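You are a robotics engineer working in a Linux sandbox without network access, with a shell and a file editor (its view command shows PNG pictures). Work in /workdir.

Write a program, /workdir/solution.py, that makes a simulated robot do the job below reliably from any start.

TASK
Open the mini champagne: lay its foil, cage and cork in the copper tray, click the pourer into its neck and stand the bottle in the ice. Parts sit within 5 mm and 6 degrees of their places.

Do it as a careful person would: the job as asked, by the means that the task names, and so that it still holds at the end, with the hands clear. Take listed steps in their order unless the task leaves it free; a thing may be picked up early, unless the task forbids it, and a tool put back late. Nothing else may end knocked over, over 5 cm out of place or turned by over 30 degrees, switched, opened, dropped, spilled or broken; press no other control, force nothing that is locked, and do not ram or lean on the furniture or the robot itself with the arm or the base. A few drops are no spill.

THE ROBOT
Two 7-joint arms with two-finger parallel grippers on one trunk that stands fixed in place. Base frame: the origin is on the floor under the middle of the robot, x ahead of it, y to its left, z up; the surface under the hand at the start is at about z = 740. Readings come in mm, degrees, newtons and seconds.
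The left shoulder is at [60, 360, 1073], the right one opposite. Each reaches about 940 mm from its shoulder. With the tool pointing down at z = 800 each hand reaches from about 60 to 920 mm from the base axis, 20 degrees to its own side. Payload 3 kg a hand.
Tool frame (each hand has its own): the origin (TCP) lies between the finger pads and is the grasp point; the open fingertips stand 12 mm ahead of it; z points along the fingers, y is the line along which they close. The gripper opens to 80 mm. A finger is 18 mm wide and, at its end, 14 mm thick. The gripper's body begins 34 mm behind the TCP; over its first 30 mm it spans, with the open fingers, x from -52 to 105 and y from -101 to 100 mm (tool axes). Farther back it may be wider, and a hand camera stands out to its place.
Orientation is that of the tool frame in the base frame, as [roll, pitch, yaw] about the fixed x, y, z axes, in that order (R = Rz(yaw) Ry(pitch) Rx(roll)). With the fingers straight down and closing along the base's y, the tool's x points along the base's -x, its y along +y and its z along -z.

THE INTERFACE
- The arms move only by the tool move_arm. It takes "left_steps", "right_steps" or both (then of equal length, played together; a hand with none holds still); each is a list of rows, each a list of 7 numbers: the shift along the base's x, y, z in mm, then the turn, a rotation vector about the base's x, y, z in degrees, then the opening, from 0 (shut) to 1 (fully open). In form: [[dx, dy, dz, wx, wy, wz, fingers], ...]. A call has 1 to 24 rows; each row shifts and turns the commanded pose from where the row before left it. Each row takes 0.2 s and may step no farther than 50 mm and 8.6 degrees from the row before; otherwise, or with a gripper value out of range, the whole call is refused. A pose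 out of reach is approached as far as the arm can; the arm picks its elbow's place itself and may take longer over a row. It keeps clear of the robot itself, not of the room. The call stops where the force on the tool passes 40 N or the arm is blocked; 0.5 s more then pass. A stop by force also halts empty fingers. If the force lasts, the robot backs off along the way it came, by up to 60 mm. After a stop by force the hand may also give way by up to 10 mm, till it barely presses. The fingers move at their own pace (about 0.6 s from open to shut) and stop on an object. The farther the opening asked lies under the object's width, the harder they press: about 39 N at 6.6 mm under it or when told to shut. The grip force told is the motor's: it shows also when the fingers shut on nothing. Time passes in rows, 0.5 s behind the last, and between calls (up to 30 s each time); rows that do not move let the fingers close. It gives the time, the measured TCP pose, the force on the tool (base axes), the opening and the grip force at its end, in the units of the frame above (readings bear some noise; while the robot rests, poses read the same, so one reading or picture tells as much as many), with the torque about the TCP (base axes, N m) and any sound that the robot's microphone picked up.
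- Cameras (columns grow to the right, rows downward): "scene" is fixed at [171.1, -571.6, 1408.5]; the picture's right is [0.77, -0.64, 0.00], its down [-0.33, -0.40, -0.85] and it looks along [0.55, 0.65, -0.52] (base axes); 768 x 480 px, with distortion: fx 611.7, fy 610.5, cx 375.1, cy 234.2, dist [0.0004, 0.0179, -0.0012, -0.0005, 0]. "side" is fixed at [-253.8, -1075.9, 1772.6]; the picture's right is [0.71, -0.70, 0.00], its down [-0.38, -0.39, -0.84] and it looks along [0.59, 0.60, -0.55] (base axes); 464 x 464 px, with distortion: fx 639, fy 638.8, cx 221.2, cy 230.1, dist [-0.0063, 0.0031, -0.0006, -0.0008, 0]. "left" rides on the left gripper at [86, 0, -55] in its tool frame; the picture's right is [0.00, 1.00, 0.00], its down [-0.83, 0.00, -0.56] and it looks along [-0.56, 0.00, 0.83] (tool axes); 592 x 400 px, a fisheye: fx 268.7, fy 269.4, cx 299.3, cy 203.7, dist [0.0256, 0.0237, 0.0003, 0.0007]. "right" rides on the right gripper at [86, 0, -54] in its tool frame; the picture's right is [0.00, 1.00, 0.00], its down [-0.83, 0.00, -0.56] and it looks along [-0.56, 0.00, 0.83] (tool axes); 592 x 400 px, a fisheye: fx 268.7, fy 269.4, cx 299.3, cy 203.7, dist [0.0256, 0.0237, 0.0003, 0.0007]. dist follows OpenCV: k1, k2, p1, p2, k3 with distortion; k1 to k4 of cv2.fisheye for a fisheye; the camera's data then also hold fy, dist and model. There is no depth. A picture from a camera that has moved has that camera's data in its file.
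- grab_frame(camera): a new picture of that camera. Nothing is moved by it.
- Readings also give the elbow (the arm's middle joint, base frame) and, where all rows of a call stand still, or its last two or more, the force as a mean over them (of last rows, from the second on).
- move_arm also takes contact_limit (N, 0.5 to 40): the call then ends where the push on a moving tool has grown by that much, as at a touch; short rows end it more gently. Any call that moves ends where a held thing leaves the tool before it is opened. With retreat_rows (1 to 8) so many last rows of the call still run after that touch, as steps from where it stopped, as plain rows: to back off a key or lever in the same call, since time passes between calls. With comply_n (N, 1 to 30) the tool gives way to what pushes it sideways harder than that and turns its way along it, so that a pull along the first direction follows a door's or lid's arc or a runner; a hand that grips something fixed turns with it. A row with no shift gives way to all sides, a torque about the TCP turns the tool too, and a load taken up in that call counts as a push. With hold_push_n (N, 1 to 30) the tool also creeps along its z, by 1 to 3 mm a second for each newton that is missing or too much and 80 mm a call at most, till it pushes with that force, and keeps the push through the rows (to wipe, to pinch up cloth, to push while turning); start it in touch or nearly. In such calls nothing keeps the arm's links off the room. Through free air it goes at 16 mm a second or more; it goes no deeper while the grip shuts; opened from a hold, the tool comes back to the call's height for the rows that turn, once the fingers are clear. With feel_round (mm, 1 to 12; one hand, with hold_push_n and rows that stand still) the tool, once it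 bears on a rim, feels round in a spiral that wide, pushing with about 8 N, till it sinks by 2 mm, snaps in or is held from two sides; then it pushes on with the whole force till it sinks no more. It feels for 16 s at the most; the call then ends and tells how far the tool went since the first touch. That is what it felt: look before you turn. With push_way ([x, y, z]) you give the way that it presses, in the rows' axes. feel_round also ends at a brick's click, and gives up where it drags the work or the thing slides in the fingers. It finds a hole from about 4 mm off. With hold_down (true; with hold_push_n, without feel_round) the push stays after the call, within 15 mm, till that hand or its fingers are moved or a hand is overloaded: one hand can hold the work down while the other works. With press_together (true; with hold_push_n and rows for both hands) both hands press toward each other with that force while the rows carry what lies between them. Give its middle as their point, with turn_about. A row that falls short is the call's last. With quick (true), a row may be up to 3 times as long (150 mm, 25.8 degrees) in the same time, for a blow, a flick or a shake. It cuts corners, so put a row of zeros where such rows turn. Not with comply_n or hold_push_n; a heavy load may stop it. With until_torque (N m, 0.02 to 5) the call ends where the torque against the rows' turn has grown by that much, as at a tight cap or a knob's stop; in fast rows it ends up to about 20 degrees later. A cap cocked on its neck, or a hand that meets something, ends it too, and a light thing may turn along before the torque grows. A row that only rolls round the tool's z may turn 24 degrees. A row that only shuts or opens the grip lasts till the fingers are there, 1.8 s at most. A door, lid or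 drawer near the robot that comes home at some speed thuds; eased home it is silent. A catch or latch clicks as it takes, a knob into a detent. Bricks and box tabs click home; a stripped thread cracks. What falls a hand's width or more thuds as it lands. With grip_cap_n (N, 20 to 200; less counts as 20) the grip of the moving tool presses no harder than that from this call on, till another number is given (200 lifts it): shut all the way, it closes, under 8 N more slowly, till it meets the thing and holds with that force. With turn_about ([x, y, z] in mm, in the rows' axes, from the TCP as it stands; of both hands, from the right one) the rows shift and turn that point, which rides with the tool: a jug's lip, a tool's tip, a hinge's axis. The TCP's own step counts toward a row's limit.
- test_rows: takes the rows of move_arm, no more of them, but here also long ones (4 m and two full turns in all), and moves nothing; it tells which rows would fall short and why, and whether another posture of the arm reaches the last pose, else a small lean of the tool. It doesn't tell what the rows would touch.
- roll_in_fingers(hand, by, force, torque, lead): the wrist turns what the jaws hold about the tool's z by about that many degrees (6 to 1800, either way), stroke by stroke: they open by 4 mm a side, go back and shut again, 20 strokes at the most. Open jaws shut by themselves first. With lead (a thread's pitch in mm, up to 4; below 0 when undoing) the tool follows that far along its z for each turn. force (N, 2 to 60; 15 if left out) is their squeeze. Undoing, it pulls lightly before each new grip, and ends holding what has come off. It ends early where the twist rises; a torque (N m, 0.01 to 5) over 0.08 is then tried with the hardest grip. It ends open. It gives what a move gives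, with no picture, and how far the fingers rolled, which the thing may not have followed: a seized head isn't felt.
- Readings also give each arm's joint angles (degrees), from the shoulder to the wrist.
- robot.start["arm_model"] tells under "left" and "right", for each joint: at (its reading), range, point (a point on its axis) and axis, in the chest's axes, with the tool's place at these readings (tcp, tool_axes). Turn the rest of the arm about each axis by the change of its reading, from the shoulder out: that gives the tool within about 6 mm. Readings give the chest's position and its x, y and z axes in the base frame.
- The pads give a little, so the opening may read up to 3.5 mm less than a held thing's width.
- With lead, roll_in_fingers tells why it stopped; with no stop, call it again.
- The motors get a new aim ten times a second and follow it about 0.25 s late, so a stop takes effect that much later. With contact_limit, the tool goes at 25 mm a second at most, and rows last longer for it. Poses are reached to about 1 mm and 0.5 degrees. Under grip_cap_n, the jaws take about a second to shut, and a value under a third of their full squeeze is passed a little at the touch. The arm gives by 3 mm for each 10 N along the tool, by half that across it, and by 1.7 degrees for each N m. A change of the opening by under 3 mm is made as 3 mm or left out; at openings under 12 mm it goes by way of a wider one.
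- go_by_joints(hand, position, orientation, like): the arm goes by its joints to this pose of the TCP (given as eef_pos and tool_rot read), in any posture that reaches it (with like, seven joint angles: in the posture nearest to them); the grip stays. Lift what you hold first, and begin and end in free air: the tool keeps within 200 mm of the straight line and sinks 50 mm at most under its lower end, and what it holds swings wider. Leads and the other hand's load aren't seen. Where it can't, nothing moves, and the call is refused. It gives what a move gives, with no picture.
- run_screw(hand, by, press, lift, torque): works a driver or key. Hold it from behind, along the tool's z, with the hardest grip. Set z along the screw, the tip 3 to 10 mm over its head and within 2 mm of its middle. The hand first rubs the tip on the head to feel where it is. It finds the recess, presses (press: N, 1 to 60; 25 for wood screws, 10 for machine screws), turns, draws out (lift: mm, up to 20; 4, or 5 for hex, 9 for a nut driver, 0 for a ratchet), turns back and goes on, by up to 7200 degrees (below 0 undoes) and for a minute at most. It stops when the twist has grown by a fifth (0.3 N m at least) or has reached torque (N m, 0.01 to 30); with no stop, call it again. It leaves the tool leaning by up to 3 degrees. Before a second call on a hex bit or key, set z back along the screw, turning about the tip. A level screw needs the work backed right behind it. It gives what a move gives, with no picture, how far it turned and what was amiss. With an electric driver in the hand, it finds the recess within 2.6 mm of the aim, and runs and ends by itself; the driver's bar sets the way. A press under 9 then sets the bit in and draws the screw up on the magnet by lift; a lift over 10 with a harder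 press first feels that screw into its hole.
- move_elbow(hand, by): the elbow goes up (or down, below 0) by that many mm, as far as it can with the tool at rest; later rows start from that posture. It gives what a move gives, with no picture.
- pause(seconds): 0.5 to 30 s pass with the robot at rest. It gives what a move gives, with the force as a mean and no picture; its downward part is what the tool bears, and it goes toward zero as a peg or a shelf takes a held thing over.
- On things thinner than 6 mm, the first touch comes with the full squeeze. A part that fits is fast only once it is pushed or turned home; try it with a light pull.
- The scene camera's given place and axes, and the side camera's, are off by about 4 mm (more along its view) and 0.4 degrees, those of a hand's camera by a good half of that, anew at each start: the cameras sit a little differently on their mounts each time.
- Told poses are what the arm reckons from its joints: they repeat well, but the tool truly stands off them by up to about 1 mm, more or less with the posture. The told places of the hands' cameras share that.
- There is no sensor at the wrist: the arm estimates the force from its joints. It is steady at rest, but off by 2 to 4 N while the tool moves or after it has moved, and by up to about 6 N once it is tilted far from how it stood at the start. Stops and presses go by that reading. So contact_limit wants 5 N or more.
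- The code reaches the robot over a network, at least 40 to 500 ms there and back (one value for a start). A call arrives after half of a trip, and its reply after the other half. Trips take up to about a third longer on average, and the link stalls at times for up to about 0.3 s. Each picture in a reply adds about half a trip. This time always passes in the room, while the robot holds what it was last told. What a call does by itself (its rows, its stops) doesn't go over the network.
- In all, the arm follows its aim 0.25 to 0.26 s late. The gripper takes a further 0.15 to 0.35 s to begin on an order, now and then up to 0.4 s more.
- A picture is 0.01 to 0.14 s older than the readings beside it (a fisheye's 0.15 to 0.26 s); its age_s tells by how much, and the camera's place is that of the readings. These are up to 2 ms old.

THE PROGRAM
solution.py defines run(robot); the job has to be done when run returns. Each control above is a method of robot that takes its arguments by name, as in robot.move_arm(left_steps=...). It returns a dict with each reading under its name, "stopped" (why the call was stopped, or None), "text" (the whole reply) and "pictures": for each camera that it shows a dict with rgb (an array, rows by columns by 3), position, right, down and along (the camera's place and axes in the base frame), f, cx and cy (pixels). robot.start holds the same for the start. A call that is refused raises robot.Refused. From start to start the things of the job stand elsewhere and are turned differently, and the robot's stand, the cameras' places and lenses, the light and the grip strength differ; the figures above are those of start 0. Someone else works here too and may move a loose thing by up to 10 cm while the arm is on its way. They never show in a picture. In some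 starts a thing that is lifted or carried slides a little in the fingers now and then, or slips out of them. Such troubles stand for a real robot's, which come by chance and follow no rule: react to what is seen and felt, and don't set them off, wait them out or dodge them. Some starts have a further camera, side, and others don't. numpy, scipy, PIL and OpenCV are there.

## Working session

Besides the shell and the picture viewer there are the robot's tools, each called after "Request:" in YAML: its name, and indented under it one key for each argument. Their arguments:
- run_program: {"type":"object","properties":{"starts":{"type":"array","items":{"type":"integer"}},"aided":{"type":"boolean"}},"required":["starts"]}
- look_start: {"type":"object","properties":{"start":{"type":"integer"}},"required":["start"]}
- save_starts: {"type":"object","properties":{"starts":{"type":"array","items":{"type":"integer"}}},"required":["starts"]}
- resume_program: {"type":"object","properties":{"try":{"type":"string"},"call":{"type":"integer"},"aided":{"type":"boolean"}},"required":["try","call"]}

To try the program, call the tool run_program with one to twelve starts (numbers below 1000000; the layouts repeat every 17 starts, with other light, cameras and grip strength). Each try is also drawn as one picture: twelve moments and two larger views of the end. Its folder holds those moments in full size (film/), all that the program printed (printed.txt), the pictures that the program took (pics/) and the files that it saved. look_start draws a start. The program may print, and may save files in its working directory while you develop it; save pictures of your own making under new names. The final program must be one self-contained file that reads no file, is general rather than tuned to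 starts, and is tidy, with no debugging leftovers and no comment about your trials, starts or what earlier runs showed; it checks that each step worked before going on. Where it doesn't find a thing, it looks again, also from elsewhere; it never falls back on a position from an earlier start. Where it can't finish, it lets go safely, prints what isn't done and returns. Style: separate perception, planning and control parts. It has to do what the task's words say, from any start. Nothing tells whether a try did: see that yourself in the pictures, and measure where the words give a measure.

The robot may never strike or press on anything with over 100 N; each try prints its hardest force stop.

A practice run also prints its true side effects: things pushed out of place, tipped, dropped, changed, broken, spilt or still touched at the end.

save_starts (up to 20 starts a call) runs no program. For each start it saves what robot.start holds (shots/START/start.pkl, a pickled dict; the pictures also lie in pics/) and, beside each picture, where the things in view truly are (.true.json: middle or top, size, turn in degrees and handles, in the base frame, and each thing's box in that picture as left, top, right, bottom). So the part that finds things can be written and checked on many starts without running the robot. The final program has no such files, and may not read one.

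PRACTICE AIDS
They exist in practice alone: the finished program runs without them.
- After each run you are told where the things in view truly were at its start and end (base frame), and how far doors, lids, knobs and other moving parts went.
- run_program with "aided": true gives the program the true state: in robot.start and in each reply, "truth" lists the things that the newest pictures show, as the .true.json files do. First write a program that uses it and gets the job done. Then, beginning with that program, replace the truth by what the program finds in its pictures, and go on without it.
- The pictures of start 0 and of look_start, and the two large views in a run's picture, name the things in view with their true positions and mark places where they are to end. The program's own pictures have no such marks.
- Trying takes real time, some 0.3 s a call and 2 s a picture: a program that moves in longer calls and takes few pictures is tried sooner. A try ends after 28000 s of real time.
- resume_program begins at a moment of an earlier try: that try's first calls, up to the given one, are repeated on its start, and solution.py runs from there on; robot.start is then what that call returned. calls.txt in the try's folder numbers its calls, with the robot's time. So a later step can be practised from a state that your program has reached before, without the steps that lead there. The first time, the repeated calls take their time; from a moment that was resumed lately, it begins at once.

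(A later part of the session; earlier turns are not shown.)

```bash
cd /workdir; awk '/approach cage/{s=1} s{print; n++} n>62{exit}' runs/077_start194/log.txt | sed -E 's/ q\[[^]]*\]//; s/  +/ /g' | cut -c1-170
```

```text
 approach cage cost 3.2 pick [670.3 38.6 944.2] h163 t15 l-0 anchor tray (9.5s)
 #129 237s r 10 {'contact_limit': 7.0} [669.9 39.7 944.8] h163 t15 l0 F[-1. 0.4 -0.2] w48.1/0 
 #130 239s r 1 {'grip_cap_n': 200} [670.2 39. 944.4] h163 t15 l-0 F[-0.3 -0.1 0.9] w28.6/34 
 #131 240s r 1 {'grip_cap_n': 200} [670.3 39. 944.4] h163 t15 l-0 F[-0.3 0. 0.8] w28.6/34 
 #132 243s r 13 [ 670.4 39. 1000.6] h163 t15 l0 F[-0.6 0.6 0.1] w28.6/34 heard: pop
 delivery 40 (0.3s)
 #133 249s r 24 [ 766.2 -43.1 1000.9] h4 t15 l4 F[ 0.9 0.3 -0.4] w28.6/34 
 #134 253s r 17 [814.4 -82.9 875.4] h-76 t15 l6 F[-0.4 0.5 0.8] w28.6/34 
 #136 picture 20 right
 confirm tray True [ 832.1 -179.6 740. ] y83.7 z[0. 0. 1.] ERR [ 1.1 -0.6 -48. ] yaw -0.3 tilt 0.0/0 (0.1s)
 #138 picture 21 right
 twist -2.0 err -2.3
 #139 257s r 1 [814.8 -83.6 875. ] h-75 t15 l6 F[-0.5 1. 0.5] w28.6/35 
 carry [814.7 -83.1 774.5] h-74 t15 l6 (0.6s)
 #140 260s r 16 {'contact_limit': 7.0} [818.8 -79.8 825.9] h-75 t15 l7 F[-1.1 1.3 1.2] w28.6/33 stopped in row 15 (right hand): the arm was blocked; the commanded pose is
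 lower 51.4 (0.0s)
 #141 262s r 5 [814.9 -83.8 873.9] h-74 t15 l6 F[-0.7 -0.2 -0.7] w28.6/34 
 #142 263s r 3 {'contact_limit': 7.0} [814.8 -83.6 889.3] h-74 t15 l6 F[ 0.3 0.7 -0.7] w28.6/34 
 delivery 1 (0.2s)
 #143 264s r 1 [815.1 -83.4 875.1] h-74 t15 l6 F[-0.4 0.4 0.5] w28.6/34 
 #145 picture 22 right
 confirm tray True [ 832.2 -178.9 740. ] y83.7 z[0. 0. 1.] ERR [ 1.2 0.1 -48. ] yaw -0.3 tilt 0.0/0 (0.1s)
 #147 picture 23 right
 twist 1.0 err -1.4
 #148 268s r 1 [814.4 -82.3 874.5] h-75 t15 l6 F[ 0.8 0.9 -0.4] w28.6/34 
 carry [814.8 -82.6 774.5] h-75 t15 l6 (0.5s)
 #149 271s r 16 {'contact_limit': 7.0} [819. -79. 825.] h-76 t15 l7 F[0. 0.9 0.6] w28.6/34 stopped in row 15 (right hand): the arm was blocked; the commanded pose is now 
 lower 50.5 (0.0s)
 #150 273s r 5 [814.4 -82.7 873.2] h-75 t15 l6 F[ 0.5 2. -0.1] w28.6/34 
 #151 274s r 3 {'contact_limit': 7.0} [814.5 -82.6 888.8] h-75 t15 l6 F[ 0.3 1.7 -0.5] w28.6/34 
 delivery 1 (0.2s)
 #152 275s r 1 [815. -82.7 874.3] h-75 t15 l6 F[-0.8 1.3 -0.4] w28.6/34 
 #154 picture 24 right
 confirm tray True [ 832.5 -178.4 740. ] y83.9 z[0. 0. 1.] ERR [ 1.5 0.6 -48. ] yaw -0.1 tilt 0.0/0 (0.1s)
 #156 picture 25 right
 twist 0.0 err -0.8
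 carry [814.7 -82.1 774.5] h-75 t15 l6 (0.4s)
 #157 282s r 16 {'contact_limit': 7.0} [819.9 -79.4 824.6] h-76 t15 l8 F[0.7 2. 0.7] w28.6/34 stopped in row 15 (right hand): the arm was blocked; the commanded pose is n
 lower 50.1 (0.0s)
 #158 283s r 5 [814.1 -82.1 873. ] h-75 t15 l6 F[-0.6 0.5 -0.5] w28.6/34 
 #159 285s r 3 {'contact_limit': 7.0} [813.9 -82.3 887.5] h-75 t15 l6 F[ 0.2 1.8 -1.4] w28.6/34 
 delivery 1 (0.2s)
 #160 286s r 1 [815.1 -82. 875.4] h-75 t15 l6 F[0.3 0.1 0.1] w28.6/34 
 #162 picture 26 right
 confirm tray True [ 832.5 -178.4 740. ] y83.9 z[0. 0. 1.] ERR [ 1.5 0.6 -48. ] yaw -0.1 tilt 0.0/0 (0.1s)
 #164 picture 27 right
 twist 0.0 err -0.8
 carry [814.7 -82.1 774.5] h-75 t15 l6 (0.4s)
 #165 292s r 16 {'contact_limit': 7.0} [819.3 -77.3 824.5] h-76 t15 l7 F[-0.9 1.3 -0.5] w28.6/34 stopped in row 15 (right hand): the arm was blocked; the commanded pose i
 lower 50.0 (0.0s)
 #166 294s r 6 [814.7 -82.9 873.7] h-75 t15 l5 F[-0.8 2. -0.8] w28.6/34 
 #167 295s r 3 {'contact_limit': 7.0} [815. -82.8 889. ] h-75 t15 l6 F[-0.1 1.9 -0.4] w28.6/34 
 delivery 1 (0.2s)
 #168 296s r 1 [814.5 -81.3 875.5] h-75 t15 l6 F[ 0.1 0.7 -0.1] w28.6/34 
 #170 picture 28 right
 confirm tray True [ 832.5 -178.5 740. ] y83.9 z[0. 0. 1.] ERR [ 1.5 0.5 -48. ] yaw -0.1 tilt 0.0/0 (0.1s)
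 #172 picture 29 right
 twist 0.0 err -0.9
 carry [814.8 -82.2 774.5] h-75 t15 l6 (0.4s)
 #173 303s r 16 {'contact_limit': 7.0} [819.3 -76.8 822.9] h-75 t14 l7 F[-0.1 -0.8 0. ] w28.6/34 stopped in row 16 (right hand): the arm was blocked; the commanded pose i
 lower 48.4 (0.0s)
 #174 304s r 6 [813.5 -82. 873.4] h-75 t15 l6 F[-0.9 1.4 -0.3] w28.6/34 
 #175 306s r 3 {'contact_limit': 7.0} [813.9 -82.2 888.6] h-75 t15 l6 F[-0.8 0.9 -0.5] w28.6/34 
```

```bash
cd /workdir; tac runs/077_start147/log.txt | awk '/approach bottle/{c++} {print} c==2{exit}' | tac | sed -E 's/ q\[[^]]*\]//; s/  +/ /g' | cut -c1-170 | head -70
```

```text
 approach bottle cost 0.7 pick [578.2 129.3 905.1] h-45 t-52 l0 anchor tray (1.7s)
 #216 425s r 1 [618. 90.3 948.9] h-44 t-52 l0 F[-2.1 -1.3 0.6] w53.6/0 
 #217 429s r 15 {'contact_limit': 7.0} [576.7 129.2 905. ] h-44 t-52 l0 F[-0.9 -2. 1.1] w53.6/0 
 !! pourer MOVED by [-1. -2. 0.] now [579. 127. 946.] yaw -68.0 tilt 0
 #218 430s r 1 {'grip_cap_n': 200} [576.9 129.1 905.2] h-44 t-52 l0 F[-0.7 -1.9 1. ] w29.1/40 
 #219 431s r 1 {'grip_cap_n': 200} [577. 129. 905.2] h-44 t-52 l0 F[-0.7 -1.8 1.3] w29.1/40 
 !! bottle MOVED by [-1. 1. 21.] now [579. 129. 856.] yaw -46.0 tilt 1
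 !! pourer MOVED by [-1. 1. 21.] now [578. 128. 967.] yaw -68.0 tilt 1
 #220 434s r 11 [577. 129.5 941.4] h-44 t-52 l0 F[-1.5 -0.4 -4.6] w27.2/40 
 #221 435s r 1 {'contact_limit': 7.0} [578.5 128.7 939.4] h-45 t-52 l0 F[-1.3 -0.5 -4.5] w27.2/40 
 #222 439s r 24 {'contact_limit': 5} [578.5 129.4 920.9] h-45 t-52 l0 F[-1.4 -0.4 -2.9] w27.2/40 stopped in row 19 (right hand): the force on the tool changed by as much 
 #223 441s r 15 {'contact_limit': 5} [578.8 128.8 920.8] h-45 t-52 l0 F[-1.5 -0.1 -2.5] w27.2/40 stopped in row 4 (right hand): the force on the tool changed by as much a
 lower 15.7 (0.0s)
 #224 442s r 1 [578.8 128.9 921. ] h-45 t-52 l0 F[-1. -0.4 0.7] w54.2/0 
 #225 444s r 6 [617. 90.5 963.7] h-45 t-52 l0 F[-1.8 -0.5 0. ] w54.2/0 
 label_is_clear False (0.0s)
 journey [0, 'J', 2] (0.2s)
 #226 449s r J [657.7 -6.7 960.4] h120 t25 l0 F[-1.3 -0.1 0. ] w54.2/0 dq3 
 #227 450s r 2 [658.2 -6.6 911. ] h120 t25 l-0 F[-0.9 -0.8 0.7] w54.2/0 
 #229 picture 31 right
 confirm bottle True [581.9 128.3 738.6] y-44.6 z[-0. -0. 1.] ERR [ 0.9 -1.8 -1.4] yaw 1.4 tilt 0.0/0 (0.1s)
 label_is_clear True (0.0s)
 label_is_clear True (0.0s)
 journey [2, 'J', 1] (0.3s)
 #230 453s r 2 [658. -5.9 960.2] h120 t25 l-0 F[-1.2 -0.4 -0.8] w54.2/0 
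 #231 458s r J [620.9 89.1 959.6] h-45 t-53 l0 F[-0.9 -0.2 1. ] w54.2/0 dq3 
 #232 459s r 1 [622.1 89.5 948.3] h-45 t-53 l0 F[-1.1 -0.7 1.7] w54.2/0 
 #234 picture 32 right
 confirm bottle True [580.9 130. 739. ] y-44.6 z[-0. 0. 1.] ERR [-0.9 0.3 -1. ] yaw 1.4 tilt 0.5/0 (0.2s)
 approach bottle cost 0.7 pick [579.6 130.5 905. ] h-45 t-52 l0 anchor tray (1.5s)
 #235 461s r 1 [619.1 91.5 947.8] h-45 t-52 l-0 F[-1.2 -1.6 0.7] w54.2/0 
 #236 465s r 15 {'contact_limit': 7.0} [579.7 130.9 904.6] h-45 t-52 l0 F[-1.6 -0.4 0.5] w54.2/0 
 #237 466s r 1 {'grip_cap_n': 200} [579.7 130.7 904.5] h-45 t-52 l0 F[-1.8 -0.5 0.7] w29.4/40 
 #238 467s r 1 {'grip_cap_n': 200} [579.7 130.7 904.5] h-45 t-52 l0 F[-1.8 -0.5 0.6] w29.4/40 
 !! bottle MOVED by [ 0. 1. 37.] now [581. 130. 872.] yaw -46.0 tilt 0
 !! pourer MOVED by [ 0. 1. 37.] now [581. 130. 983.] yaw -68.0 tilt 0
 #239 470s r 11 [579.7 130.6 940.8] h-45 t-52 l0 F[-0.8 -1.3 -4.3] w29.4/40 
 delivery 11 (0.1s)
 #240 473s r 11 [ 769.9 -16.1 1039.3] h-95 t-53 l0 F[-2. -0.6 -6.1] w28.5/40 
 #242 picture 33 right
 #243 477s r 4 [ 678.9 -107.2 1039.3] h-95 t-53 l0 F[-1.3 -0.3 -6.6] w28.5/40 
 #245 picture 34 right
 #246 480s r 4 [ 769.3 -16.3 1039. ] h-95 t-53 l0 F[-1.5 -0.3 -6. ] w28.5/41 
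 confirm tray True [763.3 -70.4 740. ] y-95.4 z[0. 0. 1.] ERR [ -2.7 0.6 -48. ] yaw -0.4 tilt 0.0/0 (0.1s)
 #247 481s r 1 [ 769.3 -15.9 1039. ] h-95 t-53 l0 F[-1.5 -0.2 -6. ] w28.5/40 
 carry [768.5 -15.6 922. ] h-95 t-53 l0 (0.3s)
 #248 485s r 17 {'contact_limit': 7.0} [768.7 -15.8 956.5] h-95 t-52 l-0 F[-2.3 -0.1 -5.4] w28.5/41 
 #249 491s r 24 {'contact_limit': 5} [768.6 -15.9 927.8] h-95 t-52 l-0 F[-1.3 -0.7 -5.3] w28.5/40 
 #250 493s r 6 {'contact_limit': 5} [768.6 -15.2 924.3] h-95 t-53 l0 F[-1.3 -0.4 -4.3] w28.5/40 stopped in row 6 (right hand): the force on the tool changed by as much as
 lower 2.3 (0.0s)
 #251 494s r 1 [768.6 -15.1 924.4] h-95 t-53 l0 F[-1.1 -0.2 -2. ] w54.5/0 
 #252 496s r 6 [762.5 -71.6 967.4] h-95 t-53 l0 F[-0.6 0. -1.3] w54.5/0 
 #254 picture 35 right
 confirm bottle True [770.7 -14.6 756. ] y-95.3 z[-0. -0. 1.] ERR [-1.4 1.3 -0. ] yaw 5.7 tilt 0.0/0 (0.1s)
 misplacement bottle 2.3 views 1 (0.1s)
 journey [28] (0.1s)
 #255 504s r 24 [ 683.2 -110.1 1006.4] h-4 t7 l0 F[-0.1 0.5 -1.4] w54.5/0 
 #256 505s r 4 [ 680.7 -113.1 921. ] h-1 t10 l-0 F[-0.1 1.1 -0.9] w54.5/0 
 #258 picture 36 right
 confirm tray True [762.8 -70.2 740. ] y-95.4 z[0. 0. 1.] ERR [ -3.2 0.8 -48. ] yaw -0.4 tilt 0.0/0 (0.1s)
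 confirm foil True [ 791.2 -116.2 744. ] y-85.2 z[ 0. -0. 1.] ERR [-3.8 -0.2 0. ] yaw -9.2 tilt 0.0/0 (0.1s)
 confirm cage True [ 781.1 -167.7 744. ] y-95.0 z[-0. -0. 1.] ERR [-0.9 0.3 0.5] yaw 0.0 tilt 0.0/0 (0.1s)
 confirm cork True [ 721.9 -133. 778. ] y-44.8 z[ 0. 0. -1.] ERR [-3.1 0. 0. ] yaw 3.2 tilt 180.0/180 (0.1s)
 misplacement foil 3.6 views 3 (0.1s)
 journey [44] (0.4s)
 #259 513s r 24 [ 689. -115.6 1021.6] h105 t-31 l0 F[ 1.6 1.1 -0.8] w54.5/0 
 #260 518s r 20 [ 695.3 -117.4 878.4] h180 t-60 l-0 F[ 0.5 2.1 -3.1] w54.5/0 
 #262 picture 37 right
 find foil False (0.5s)
 journey [3, 'J', 5] (0.2s)
```

```bash
cd /workdir && ls && wc -l src/*.py && grep -n "#13[5-9]\|#14[0-5]" runs/077_start194/log.txt | cut -c1-330 | head -40
```

```text
build.sh
dev
lg.sh
mont.py
pics
runs
shots
solution.py
src
start0
tools_list.py
view
   126 src/a_base.py
   190 src/b_kit.py
   709 src/c_see.py
   746 src/d_plan.py
   228 src/e_control.py
   469 src/f_job.py
  2468 total
170:  #136 picture 20 right
172:  #138 picture 21 right
174:  #139 257s r 1  [814.8 -83.6 875. ] h-75 t15 l6 F[-0.5  1.   0.5] w28.6/35 q[ 44  69 -42  52  25  64  91]  
176:  #140 260s r 16 {'contact_limit': 7.0} [818.8 -79.8 825.9] h-75 t15 l7 F[-1.1  1.3  1.2] w28.6/33 q[ 42  74 -40  50  26  60  93]  stopped in row 15 (right hand): the arm was blocked; the commanded pose is now the measured one
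178:  #141 262s r 5  [814.9 -83.8 873.9] h-74 t15 l6 F[-0.7 -0.2 -0.7] w28.6/34 q[ 43  68 -41  52  24  64  92]  
179:  #142 263s r 3 {'contact_limit': 7.0} [814.8 -83.6 889.3] h-74 t15 l6 F[ 0.3  0.7 -0.7] w28.6/34 q[ 43  67 -41  52  24  65  91]  
181:  #143 264s r 1  [815.1 -83.4 875.1] h-74 t15 l6 F[-0.4  0.4  0.5] w28.6/34 q[ 43  69 -40  51  24  65  92]  
182:  #145 picture 22 right
```

```bash
cd /workdir && cat src/d_plan.py
```

```text
# ======================================================================================
# Planning
# ======================================================================================

LEAST_GAP = 2.5         # between the hand and anything that it is not to touch
ROOMY_GAP = 14.0        # more room than this gains nothing
SWING_GAP = 30.0        # while the arm swings by its joints
BERTHS = 113.0, 78.0    # the robot keeps a wrist and a flange this far from the balls that cover the other arm
FAR = 35.0              # distances are not worked out beyond this
ROW_SHIFT, ROW_TURN = 35.0, 7.0
TRAY_SHIFT, TRAY_TURN = 42.0, 23.0      # by which the tray may be slid; it then still counts as in its place
SPINS = Pose(axes=about(UP, HEADINGS))

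# No camera watches the room beside the robot, so the arms stay out of it. There is least room on
# the left, where the elbow is therefore carried inside its shoulder.
SIDES = [box((160, 375, 1360), (1500, 1500, 2500)), box((140, 425, 900), (400, 1500, 1360)),
         box((-900, 525, 0), (1500, 1500, 2500)), box((-900, -1500, 0), (1500, -780, 2500))]
ELBOW_SWING = {'left': 0.4, 'right': 0.0}     # sine of its angle off the vertical


class NoWay(Exception):
    """No motion was found that is in reach and clear of everything."""


class Arm:
    """Kinematics of one arm, for stacks of joint angles."""

    def __init__(self, start, side):
        model = start['arm_model'][side]
        chest = Pose(start['chest position'], np.array(start['chest axes']).T)
        self.side = side
        self.zero = np.array(model['at'])
        self.low, self.high = np.array(model['range']).T
        self.points = chest.place(np.array(model['point']))
        self.axes = unit(np.array(model['axis']) @ chest.axes.T)
        self.tool = chest @ Pose(model['tcp'], Rotation.from_matrix(np.array(model['tool_axes']).T).as_matrix())
        self.shoulder = self.points[0]
        self.column = drum(122, TABLE, self.shoulder[2] + 70).moved(Pose(self.shoulder * (1, 1, 0)))
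        self.inward = -np.sign(self.shoulder[1])
        self.cross = np.cross(np.eye(3), self.axes[:, None])
        self.swing = ELBOW_SWING[side]
        self.shunned = []   # postures at which the arm was stopped, or to which it would not go

    def forward(self, joints):
        """The tool's pose, and a point and the axis of each joint."""
        angle = np.radians(joints - self.zero)[..., None, None]
        spins = np.eye(3) + np.sin(angle) * self.cross + (1 - np.cos(angle)) * (self.cross @ self.cross)
        shifts = self.points - (spins @ self.points[..., None])[..., 0]
        rot, at = np.eye(3), np.zeros(3)
        points, axes = [], []
        for i in range(7):
            at, rot = at + (rot @ shifts[..., i, :, None])[..., 0], rot @ spins[..., i, :, :]
            points.append(at + rot @ self.points[i])
            axes.append(rot @ self.axes[i])
        return Pose(at, rot) @ self.tool, np.stack(points, -2), np.stack(axes, -2)

    def approach(self, joints, goal, rounds, swing=None):
        """Joint angles that put the tool at `goal`, and by how far they miss it."""
        for _ in range(rounds):
            tool, points, axes = self.forward(joints)
            miss = np.concatenate([goal.at - tool.at, 3.5 * turn_of(goal.axes @ np.swapaxes(tool.axes, -1, -2))], -1)
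            slopes = np.concatenate([np.cross(axes, tool.at[..., None, :] - points), 200 * axes], -1)
            inverse = slopes @ np.linalg.inv(np.swapaxes(slopes, -1, -2) @ slopes + 30 * np.eye(6))
            step = (inverse @ miss[..., None])[..., 0]
            if swing is not None:
                elbow, wrist = points[..., 3, :] - self.shoulder, unit(points[..., 5, :] - self.shoulder)
                inward = self.inward * unit(np.cross(UP, wrist))
                pull = np.sum(np.cross(axes, elbow[..., None, :]) * inward[..., None, :], -1) * (np.arange(7) < 3)
                pull = pull - (inverse @ (np.swapaxes(slopes, -1, -2) @ pull[..., None]))[..., 0]
                lack = swing * np.linalg.norm(np.cross(elbow, wrist), axis=-1) - np.sum(elbow * inward, -1)
                step = step + pull * (lack / (np.sum(pull * pull, -1) + 5000))[..., None]
            step = np.degrees(step)
            joints = joints + step * 20 / np.maximum(np.abs(step).max(-1, keepdims=True), 20)
            joints = np.clip(joints, self.low, self.high)
        return joints, np.linalg.norm(miss, axis=-1)

    def near(self, joints, goal):
        """The posture for a goal that is nearest to the given one, with the elbow in its usual place."""
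        return self.approach(self.approach(joints, goal, 22, self.swing)[0], goal, 4)[0]

    def solve(self, goals):
        """A natural posture for each goal, and its strain (infinite if out of reach)."""
        joints = np.tile([70 * self.swing, 35, -70 * self.swing, 100, 0, 60, 0], (len(goals), 1))
        now = self.forward(joints[0])[0]
        swing = wrap(bearing(goals.at - 200 * goals.z - self.shoulder) - bearing(now.at - self.shoulder))
        joints[:, 0] += swing * self.axes[0, 2]
        now, _, axes = self.forward(joints)
        middle = (self.low[6] + self.high[6]) / 2
        roll = np.sum(turn_of(goals.axes @ np.swapaxes(now.axes, -1, -2)) * axes[:, 6], -1)
        joints[:, 6] = middle + 0.8 * wrap(roll - middle)
        joints, miss = self.approach(self.near(joints, goals), goals, 1)
        return joints, np.where(miss < 1, self.strain(joints), np.inf)

    def track(self, joints, path):
        """The postures that rows along `path` lead to, and the worst strain among them."""
        postures, worst = [], 0.0
        for goal in path:
            reached, miss = self.approach(joints, goal, 4)
            worst = max(worst, self.strain(reached))
            if miss > 1.5 or np.abs(reached - joints).max() > 25 or worst == np.inf:
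                return None, np.inf
            postures.append(joints := reached)
        return np.array(postures), worst

    def strain(self, joints):
        """Zero for an easy posture; grows near the joints' ends, at full stretch and near shunned postures."""
        low, high = self.low.copy(), self.high.copy()
        low[3], high[5] = 28.0, 150.0
        room = np.minimum(joints - low, high - joints)
        doubt = sum(2 * ramp(np.abs(joints - posture).max(-1), 30, 5) for posture in self.shunned)
        return np.where(room.min(-1) < 7, np.inf, np.sum(np.maximum(1 - room / 28, 0) ** 2, -1) + doubt)

    def links(self, joints):
        """Balls that cover the arm from the elbow to the wrist: centres and radii."""
        tool, points, axes = self.forward(joints)
        elbow, wrist, along, across = points[..., 3, :], points[..., 5, :], axes[..., 4, :], axes[..., 5, :]
        back = along * np.sign(np.sum(along * (elbow - wrist), -1, keepdims=True))
        balls = [(elbow + 58 * axes[..., 3, :], 60), (elbow - 58 * axes[..., 3, :], 60),
                 (points[..., 2, :] * 0.8 + self.shoulder * 0.2, 65),
                 (wrist + 300 * back, 65), (wrist + 215 * back, 62),
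                 (wrist + 150 * back - 70 * across, 45), (wrist + 80 * back - 80 * across, 45),
                 (wrist - 70 * across, 60), (wrist, 58), (tool.at - 215 * tool.z, 52)]
        return np.stack([centre for centre, _ in balls], -2), np.array([radius for _, radius in balls], float)

    def solids(self, joints, width):
        foot = [ball(self.shoulder - drop * UP, self.column.corner) for drop in (0, 80, 160, 240)]
        return hand_solids(self.forward(joints)[0], width) + [ball(*pair) for pair in zip(*self.links(joints))] + foot


def clearance(solids, tools, skin, floor=TABLE - 1.5):
    """The least distance from the solids and the table to points that ride with each of the tool poses."""
    points = tools.place(skin)
    low, high = points.min(1), points.max(1)
    least = np.minimum(low[:, 2] - floor, FAR)
    for solid in solids:
        bottom, top = solid.bounds()
        near = (np.maximum(low - top, bottom - high).max(1) < least) & (least > 0)
        if near.any():
            least[near] = np.minimum(least[near], solid.distance(points[near]).min(1))
    return least


BODY_SKIN = np.concatenate([solid.skin(9 if solid.bounds()[1][2] > -60 else 15) for solid in HAND_BODY])
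BODY_SKIN = BODY_SKIN[np.min([solid.distance(BODY_SKIN) for solid in HAND_BODY], axis=0) > -0.5]
FINGER_ROOM = 5.0       # fingers need less room than the rest: they work next to things


@cache
def finger_skin(width):
    return np.concatenate([solid.skin(9) for solid in fingers(width)])


def hand_gap(solids, tools, width):
    """How much room the hand has at each of these poses."""
    if len(tools) > 200:
        return np.concatenate([hand_gap(solids, tools[i:i + 200], width) for i in range(0, len(tools), 200)])
    finger_gap = clearance(solids, tools, finger_skin(width))
    return np.minimum(clearance(solids, tools, BODY_SKIN), finger_gap + FINGER_ROOM * (finger_gap >= LEAST_GAP))


def crowding(gap):
    return np.where(gap < LEAST_GAP, np.inf, 2 * np.maximum(1 - gap / ROOMY_GAP, 0) ** 2)


def sweep(a, b, long_way=False, shift=ROW_SHIFT, angle=ROW_TURN):
    """Poses from a to b that turn about the vertical and tilt about the closing line."""
    spin = wrap(bearing(b.axes[:, 1]) - bearing(a.axes[:, 1]))
    spin -= 360 * np.sign(spin) * long_way
    rest = turn_of((about(UP, spin) @ a.axes).T @ b.axes)
    rows = max(np.linalg.norm(b.at - a.at) / shift, (abs(spin) + np.linalg.norm(rest)) / angle)
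    if rows < 1e-4:
        return []
    share = np.linspace(0, 1, int(np.ceil(rows)) + 1)[1:]
    axes = about(UP, share * spin) @ a.axes @ turn(np.outer(share, rest))
    return list(Pose(a.at + np.outer(share, b.at - a.at), axes))


def at_least(pose, height):
    return pose.shifted(UP * max(height - pose.at[2], 0))


def backed(tool, by):
    return tool.shifted(-by * tool.z)


def most_slide(shape):
    """How far a load may slide down in the fingers. It then touches down early."""
    return 20.0 if shape in SMALL else 32.0


def hover(shape):
    """How high a load is carried at the least."""
    return most_slide(shape) + 5


@dataclass(frozen=True)
class Grip:
    """How a thing is taken and carried."""
    spots: tuple        # height on its axis and offset of the TCP towards the hand, the best first
    opening: float
    squeezes: tuple     # the next is used when the fingers have slid off
    lift: float         # how far it is raised before it is carried off
    standoff: float = 50.0
    tilts: tuple = tuple(np.arange(-180, 180, 7.5))
    spin_costs: tuple = (0.0,) * len(HEADINGS)      # for each of SPINS about the thing's axis
    blind_tilts: tuple = (0, 0)     # between these, the camera cannot tell how the thing is turned
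    light: bool = False     # the thing is squeezed only to loosen it, and is then carried in a light grip
    slide_off: float = 0.0  # how far the open fingers rise before they back off, lest a clinging pad drag the thing

    def width(self, shape, height):
        """How far apart the fingers are when they hold the thing at this height."""
        return 2 * shape.radius_at(height + np.linspace(-7, 7, 8)).max()

    @cache
    def holds(self, shape):
        """The poses that the thing may have in the tool's frame, and the cost of each."""
        poses, costs = [], []
        for rank, (height, offset) in enumerate(self.spots):
            for tilt in self.tilts:
                grasp = Pose((-offset * np.sign(tilt), 0, height), hand_frame(0, tilt))[None]
                pads = grasp.place(finger_skin(self.width(shape, height)))[0]
                fits = np.min(level_distance(pads, 0) - np.interp(pads[:, 2], shape.heights, shape.radii, 0, 0)) > -1
                gap = clearance(shape.solids, grasp, BODY_SKIN, -np.inf)[0]
                if fits and gap > LEAST_GAP and (20 < abs(tilt) < 160 or not offset):
                    poses.append(grasp.inverse())
                    blind = self.blind_tilts[0] < tilt < self.blind_tilts[1]
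                    costs.append(0.1 * rank + crowding(2 * gap) / 4 + blind)
        return join(poses), np.array(costs)


class EndGrip(Grip):
    """A grip on the two ends of a thing that lies too close to another to be taken by its sides."""

    def width(self, shape, height):
        return shape.length

    def holds(self, shape):
        axes = about(EX, self.tilts) @ hand_frame(0, 90)
        grasps = join([Pose((-offset, 0, height), axes) for height, offset in self.spots])
        return grasps.inverse(), 0.1 * np.repeat(np.arange(len(self.spots)), len(self.tilts))


def fits_between(width, reading):
    """Whether fingers with this reading may be holding something of this width."""
    return -4.5 < reading - width < 2.5


GENTLE, FIRM = (20, 26, 32, 200), (200,)
# A wire of the cage would dig into a pad and stick to it.
OFF_THE_WIRES = tuple(np.interp(np.abs(HEADINGS % 90 - 45), (5, 15, 25, 35), (8, 3, 0.2, 0)))
GRIPS = {FOIL: Grip(((33, 0), (28, 0)), 54, GENTLE, 64, light=True),
         CAGE: Grip(((29, 0), (29, 4)), 47, FIRM, 56, spin_costs=OFF_THE_WIRES, blind_tilts=(-85, -26)),
         CORK: Grip(((32, 0), (32, 4), (28, 0), (2, 0), (2, 9), (-3, 0)), 42, FIRM, 42),
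         POURER: Grip(((38, 0), (28, 3)), 43, FIRM, 46),
         BOTTLE: Grip(((166, 0),), 54, FIRM, hover(BOTTLE), standoff=70)}
END_GRIPS = {thing: EndGrip(((thing.length / 2, 9), (thing.length / 2, 12)), thing.length + 12, GENTLE, 45,
                            tilts=(-90, 90), light=thing is FOIL) for thing in SMALL}
BODY_GRIP = Grip(((83, 1),), FULL_OPENING, FIRM, hover(BOTTLE), standoff=75, tilts=(-90,), slide_off=35)
WALL_GRIP = Grip(((80, 46),), 52, FIRM, 0, standoff=110, tilts=(-30, -15, 0, 15, 30))     # on the bucket's wall


@dataclass
class Load:
    """A thing in the hand."""
    shape: Round
    held: Pose      # in the tool's frame
    grip: Grip
    base: Round = None      # what it was taken off

    @property
    def height(self):
        """Where on its axis it is held."""
        return self.held.inverse().at[2]

    def gap(self, solids, tools):
        heights = np.linspace(0, self.shape.length, 3 + int(self.shape.length // 12))
        rings = np.concatenate([RING[::5] * self.shape.radius_at(h) + UP * h for h in heights])
        sunk = join([tools, tools.shifted((10 - most_slide(self.shape)) * UP)])
        return clearance(solids, sunk, self.held.place(rings), floor=TABLE - ROOMY_GAP)

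    def solids(self, tool):
        return [solid.moved(tool @ self.held) for solid in self.shape.solids]

    def slid(self, width):
        """The load as it must have slid along its axis for the fingers to be this far apart."""
        heights = self.height, *np.arange(self.shape.length)
        fitting = [height for height in heights if fits_between(self.grip.width(self.shape, height), width)]
        slide = min((self.height - height for height in fitting), key=abs, default=0)
        return replace(self, held=self.held @ Pose(UP * slide))
< truncated lines 290-494 >
...    variants = [level] + [leant(level, shape, places, lean) for lean in goal.leans]
        tools = Pose(np.concatenate([v.at for v in variants]), np.concatenate([v.axes for v in variants]))
        leaning = np.repeat([0] + [0.2 + np.hypot(*lean) / 14 for lean in goal.leans], len(places))
        foot = (CAMERA.inverse() @ held).at - goal.rise * (tools.axes @ CAMERA.axes)[..., 2, :]
        unseen = angle_between(unit(foot), UP) > 42
        costs, postures = self.stations(tools, width)
        sites = np.tile(np.arange(len(places)), len(variants))
        return tools, costs + leaning[:, None, None] + 1.5 * unseen, postures, sites

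    def onward(self, shape, grip, things, goal):
        """For each pose of a thing and each of SPINS: the cost of bringing it from there to the goal."""
        held, hold_costs = grip.holds(shape)
        picking = self.pickings(things, held, grip)[1]
        usable, count = np.isfinite(picking).any((0, 1)), len(HEADINGS)
        if not usable.any():
            return np.full((len(things), count), np.inf)
        _, placing, _, sites = self.placings(shape, held[usable], goal, grip.opening)
        after = np.array([np.min(placing + np.roll(goal.costs[sites], spin, 1)[..., None], (0, 1))
                          for spin in range(count)])
        picking = (picking + hold_costs)[..., usable]
        return np.array([np.min(np.roll(picking, -spin, 1) + after, (1, 2)) for spin in range(count)]).T

    def carriage(self, joints, start, place, load, rise):
        """The cost of carrying a load to a place and leaving it there, and the way to above that place."""
        width, above = load.grip.opening, place.shifted(rise * UP)
        cost, path, joints = self.route(joints, start, above, width, load)
        for leg in (sweep(above, place, shift=20), sweep(place, backed(place, load.grip.standoff), shift=20)):
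            if cost < np.inf:
                more, joints = self.follow(joints, leg, width)
                cost = max(cost, more)
        return cost, path

    def transfer(self, shape, pose, grip, goal):
        """The best way to take a thing for this goal, or None."""
        held, hold_costs = grip.holds(shape)
        picks, pick_costs, postures = (a[0] for a in self.pickings(pose[None], held, grip))
        for hold in np.flatnonzero(np.isfinite(pick_costs).any(0)):
            shut = finger_skin(grip.width(shape, held[hold].inverse().at[2]) - 3)
            pick_costs[clearance(self.solids, picks[:, hold], shut) < 0, hold] = np.inf
        usable = np.flatnonzero(np.isfinite(pick_costs).any(0))
        if not len(usable):
            return None
        places, place_costs, end_postures, sites = self.placings(shape, held[usable], goal, grip.opening)
        spin, hold = np.nonzero(np.isfinite(pick_costs))
        site, end_spin, end_hold = np.nonzero(np.isfinite(place_costs))
        i, j = np.nonzero(hold[:, None] == usable[end_hold])
        picks, places = picks[spin, hold], places[site, end_spin, end_hold]
        costs = (pick_costs[spin, hold] + hold_costs[hold])[i] + place_costs[site, end_spin, end_hold][j]
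        costs += travel(postures[spin, hold][i], end_postures[site, end_spin, end_hold][j])
        costs += goal.costs[sites[site[j]], end_spin[j] - spin[i]]
        best, tried = None, {}
        for k in np.argsort(costs)[:np.isfinite(costs).sum()]:
            if sum(tried.values()) >= 60 or (best and (costs[k] > best.cost - 0.3 or sum(tried.values()) >= 16)):
                break
            ends = ('pick', i[k]), ('place', j[k])
            if any(tried.get(end, 0) >= 2 for end in ends):
                continue
            tried.update({end: tried.get(end, 0) + 1 for end in ends})
            pick, posture, load = picks[i[k]], postures[spin[i[k]], hold[i[k]]], Load(shape, held[hold[i[k]]], grip)
            lifted = pick.shifted(grip.lift * UP)
            reach_cost, waiting = self.follow(posture, sweep(pick, backed(pick, grip.standoff), shift=17), grip.opening)
            lift_cost, raised = self.follow(posture, sweep(pick, lifted), grip.opening)
            if reach_cost + lift_cost < np.inf:
                carry_cost, _ = self.carriage(raised, lifted, places[j[k]], load, goal.rise)
                cost = costs[k] + max(reach_cost, lift_cost, carry_cost) / 2
                if cost < (best.cost if best else np.inf):
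                    best = Transfer(replace(load, held=pick.inverse() @ pose), goal, pick, waiting, cost)
        return best

    def delivery(self, joints, tool, load, goal):
        """Where the held thing is to be let go, in the goal's frame, and the way to above there."""
        places, costs, postures, sites = self.placings(load.shape, load.held[None], goal, load.grip.opening)
        places, costs = places.flat(), (costs + goal.costs[sites, :, None] + travel(joints, postures)).ravel()
        best = np.inf, None, None
        for k in np.argsort(costs)[:min(np.isfinite(costs).sum(), 14)]:
            if costs[k] < best[0] - 0.3:
                cost, path = self.carriage(joints, tool, places[k], load, goal.rise)
                best = min(best, (costs[k] + cost / 2, places[k] @ load.held, path), key=lambda way: way[0])
        if best[0] == np.inf:
            raise NoWay(f'there is no clear way to put down the {load.shape.name}')
        return self.frames.get(goal.anchor, Pose()).inverse() @ best[1], best[2]

    def sidesteps(self, joints, tool, load, steps):
        """The paths for those of the steps that the hand can make with its load."""
        paths = (sweep(tool, tool.shifted(step)) for step in steps)
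        return (path for path in paths if self.follow(joints, path, load.grip.opening, load)[0] < np.inf)

    def tow(self, tray, place):
        """The best way to take the tray by its bucket for sliding it to another place, or None."""
        (height, radius), width = WALL_GRIP.spots[0], WALL_GRIP.opening
        headings, tilts, sides = lattice(HEADINGS, WALL_GRIP.tilts, (-90, 90)).T
        grasps = Pose(radius * towards(headings + sides) + (TRAY.bucket_x, 0, height), hand_frame(headings, tilts))
        grasps = grasps[clearance(TRAY.solids, grasps, BODY_SKIN, -np.inf) > 2 * LEAST_GAP]
        picks, ends = tray @ grasps, place @ grasps
        (costs, postures), (end_costs, _) = self.rate(picks, width), self.rate(ends, width)
        # The fingers pass on little torque, so they should be on the line of the friction under the tray.
        start, end = (pose.place(TRAY.weight_centre[None])[0] for pose in (tray, place))
        arc = TRAY.bearing_radius * np.radians(wrap(place.yaw - tray.yaw))
        moment = TRAY.bearing_radius * arc + np.cross(start - picks.at, end - start)[:, 2]
        lever = moment / np.hypot(level_distance(start, end), arc)
        costs += end_costs + (lever / 30) ** 2 + 1 + picks.z[:, 2]
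        for k in np.argsort(costs)[:min(np.isfinite(costs).sum(), 30)]:
            rise, waiting = self.follow(postures[k], sweep(picks[k], backed(picks[k], WALL_GRIP.standoff)), width)
            path = sweep(picks[k], ends[k]) + sweep(ends[k], backed(ends[k], WALL_GRIP.standoff))
            slide, _ = self.follow(postures[k], path, width)
            if rise + slide < np.inf:
                return Transfer(Load(TRAY, grasps[k].inverse(), WALL_GRIP), None, picks[k], waiting, costs[k])

    def lookout(self, target, distance, used, fronts):
        """A posture from which the camera sees the target: from one of `fronts`, and away from the places used."""
        headings, tilts = lattice(HEADINGS, (25, 10, -10, -35, -60)).T
        axes = hand_frame(headings, tilts) @ CAMERA.axes
        cameras = Pose(target - distance * axes[..., 2], axes)
        costs, postures = self.rate(cameras @ CAMERA.inverse(), FULL_OPENING)
        for solid in self.solids:
            costs += 3 * np.array([solid.entry(camera.at, camera.z) < distance - 30 for camera in cameras])
        for eye in used:
            costs += 2 * ramp(np.linalg.norm(cameras.at - eye, axis=1), distance / 2, 0)
        costs += (angle_between(-cameras.z[:, None], fronts).min(1) / 40) ** 2
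        if costs.min() == np.inf:
            raise NoWay('there is no place to look from')
        return postures[costs.argmin()]


def spread_out(costs, count, apart):
    """The indices of the cheapest points of AREA that lie at least `apart` from each other."""
    costs, chosen = costs.copy(), []
    while len(chosen) < count and costs.min() < np.inf:
        chosen.append(costs.argmin())
        costs[level_distance(AREA, AREA[chosen[-1]]) < apart] = np.inf
    return np.array(chosen, int)


def shortfall(value, wanted, scale):
    return np.maximum((wanted - value) / scale, 0) ** 2


def free_spin(places, costs, rise, anchor=None):
    return Goal(places, np.zeros((len(places), len(HEADINGS))) + np.reshape(costs, (-1, 1)), rise, anchor)


def filling_cost(arm, solids, tray):
    """How hard it is for an arm to fill the tray at this pose; under 1 if it has many good ways for each part."""
    planner, total = Planner(arm, solids + [solid.moved(tray) for solid in TRAY.solids], {TRAY: tray}), 0.0
    for part in PARTS:
        held, hold_costs = GRIPS[part].holds(part)
        steep = (IN_TRAY[part] @ held.inverse()).z[:, 2] < -0.6
        costs = planner.placings(part, held[steep], tray_goal(part, False), GRIPS[part].opening)[1] + hold_costs[steep]
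        total += 1 / (0.05 + np.exp(-2 * costs).sum())
        planner.solids += [solid.moved(tray @ IN_TRAY[part]) for solid in part.solids]
    return total


def tray_in_reach(scene, arm):
    """Where the tray is to be slid, a little, so that the arm reaches the parts' places; None if it may stay."""
    tray, solids = scene.pose(TRAY), scene.solids(TRAY, BOTTLE, *PARTS)
    best = filling_cost(arm, solids, tray) - 1, None
    if best[0] < 0:
        return None
    room, rim = scene.room(TRAY).reshape(len(AREA_X), -1), appearance_of(TRAY).track

    def gap(pose):
        cells = np.clip(np.rint((pose.place(rim) - AREA[0])[:, :2] / CELL).astype(int), 0, np.array(room.shape) - 1)
        return room[tuple(cells.T)].min()

    nearer = bearing(arm.shoulder - tray.at)
    for spin in np.linspace(-TRAY_TURN, TRAY_TURN, 5):
        places = (Pose(tray.at + share * TRAY_SHIFT * towards(nearer + aside), about(UP, spin) @ tray.axes)
                  for share in (1, 0.5) for aside in (0, -25, 25, -50, 50))
        for place in islice((place for place in places if gap(place) >= min(gap(tray), 20)), 1):
            cost = filling_cost(arm, solids, place) + 0.4 * abs(spin) / TRAY_TURN
            best = min(best, (cost, place), key=lambda way: way[0])
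    return best[1]


def work_goal(scene, shoulder):
    """Where the bottle may be opened: in easy reach of the arm at `shoulder`, and out of that arm's ways."""
    reach = level_distance(AREA, shoulder)
    costs = shortfall(-reach, -690, 60) + shortfall(reach, 520, 60) + level_distance(AREA, scene.pose(BOTTLE).at) / 400
    for site in [scene.pose(POURER).at] + [(scene.pose(TRAY) @ place).at for place in IN_TRAY.values()]:
        way = (site - shoulder) * (1, 1, 0)
        nearest = shoulder + np.outer(np.clip((AREA - shoulder) @ way / (way @ way), 0, 1), way)
        aside = level_distance(AREA, nearest) * np.sign(np.cross(way, AREA - shoulder)[:, 2])
        costs += shortfall(aside, 180, 60)
    room = scene.room(BOTTLE)
    costs += np.where(room < 45, np.inf, shortfall(room, 70, 30))
    spots = spread_out(costs, 16, 25)
    return free_spin(Pose(AREA[spots]), costs[spots], hover(BOTTLE))


def staging_spots(scene, thing, near, shoulder, others):
    """Free spots of the table at which a thing may be set down to be taken in another way."""
    reach, room = level_distance(AREA, shoulder), scene.room(thing)
    costs = shortfall(-reach, -640, 60) + shortfall(reach, 500, 60) + level_distance(AREA, near) / 500
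    costs += np.where(room < 50, np.inf, shortfall(room, 90, 40)) + shortfall(scene.clutter_distance(), 170, 50)
    costs += shortfall(np.min([solid.distance(AREA + 60 * UP) for solid in others], axis=0), 150, 50)
    in_place = thing is BOTTLE and room[level_distance(AREA, near).argmin()] > 35
    return [near * (1, 1, 0) + TABLE * UP] * int(in_place) + list(AREA[spread_out(costs, 3, 70)])


def rest_goal(shape, spots):
    """Any way of putting a thing down at these spots."""
    ways = [np.eye(3)[None]] + [HEAD_DOWN[None], about(UP, HEADINGS) @ about(EY, 90)] * (shape in SMALL)
    return free_spin(join([shape.resting(spot, axes, TABLE) for spot in spots for axes in ways]), 0, hover(shape))


def tray_goal(thing, keep_yaw):
    costs = np.where(HEADINGS == 0, 0, np.inf if keep_yaw else 0)[None]
    if thing is BOTTLE:
        return Goal(IN_TRAY[thing][None], costs, TRAY.bucket_top - TRAY.well_floor + hover(BOTTLE), TRAY)
    leans = tuple((0, lean) for lean in (-6, 6, -12, 12, -18, 18, -23, 23))
    return Goal(IN_TRAY[thing][None], costs, TRAY.bucket_top + 4, TRAY, leans)


NECK_GOAL = free_spin(Pose(UP * SEATS[POURER, BOTTLE])[None], 0, 42, BOTTLE)


def lying_at(shape, spot, tilt):
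    """A thing on its side on the table, in each of HEADINGS."""
    return shape.resting(spot, about(UP, HEADINGS) @ about(EY, tilt), TABLE)


def stopovers(planner, shape, pose, grip, goal, spots):
    """Goals on the table, standing or lying, from which a thing can be taken anew for its goal."""
    upright = planner.places(goal).axes[0]
    for spot in spots:
        stand = goal
        if shape is not POURER:     # it cannot stand by itself
            standing = shape.resting(spot, upright[None], TABLE)
            stand = Goal(standing, planner.onward(shape, grip, standing, goal), hover(shape))
            if np.isinf(goal.costs).any():
                stand.costs += (wrap(HEADINGS) / 70) ** 2
            if pose.z @ upright[:, 2] < 0.7:
                stand.leans = tuple((lean, 0) for lean in (-8, 8, -16, 16, -23, 23))
            yield stand
        if shape in SMALL:
            costs = planner.onward(shape, grip, lying_at(shape, spot, shape.tilts[0]), stand).min(1)
            yield free_spin(lying_at(shape, spot, 90), costs, hover(shape))


def plan_transfer(planner, shape, pose, grip, goal, spots):
    """The next move that brings a thing towards its goal: directly, or by way of the table."""
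    best = planner.transfer(shape, pose, grip, replace(goal, leans=()))
    if goal.leans and (best is None or best.cost > 1.5):
        best = planner.transfer(shape, pose, grip, goal) or best
    if best:
        return replace(best, goal=goal)
    ways = ((grip, stop) for stop in stopovers(planner, shape, pose, grip, goal, spots))
    if shape in SMALL and abs(pose.z[2]) < 0.7:
        clear = (free_spin(lying_at(shape, spot, shape.tilts[0])[::3], 0, hover(shape)) for spot in spots)
        ways = chain(ways, ((END_GRIPS[shape], stop) for stop in clear))
    return next(filter(None, (planner.transfer(shape, pose, *way) for way in ways)), None)
```

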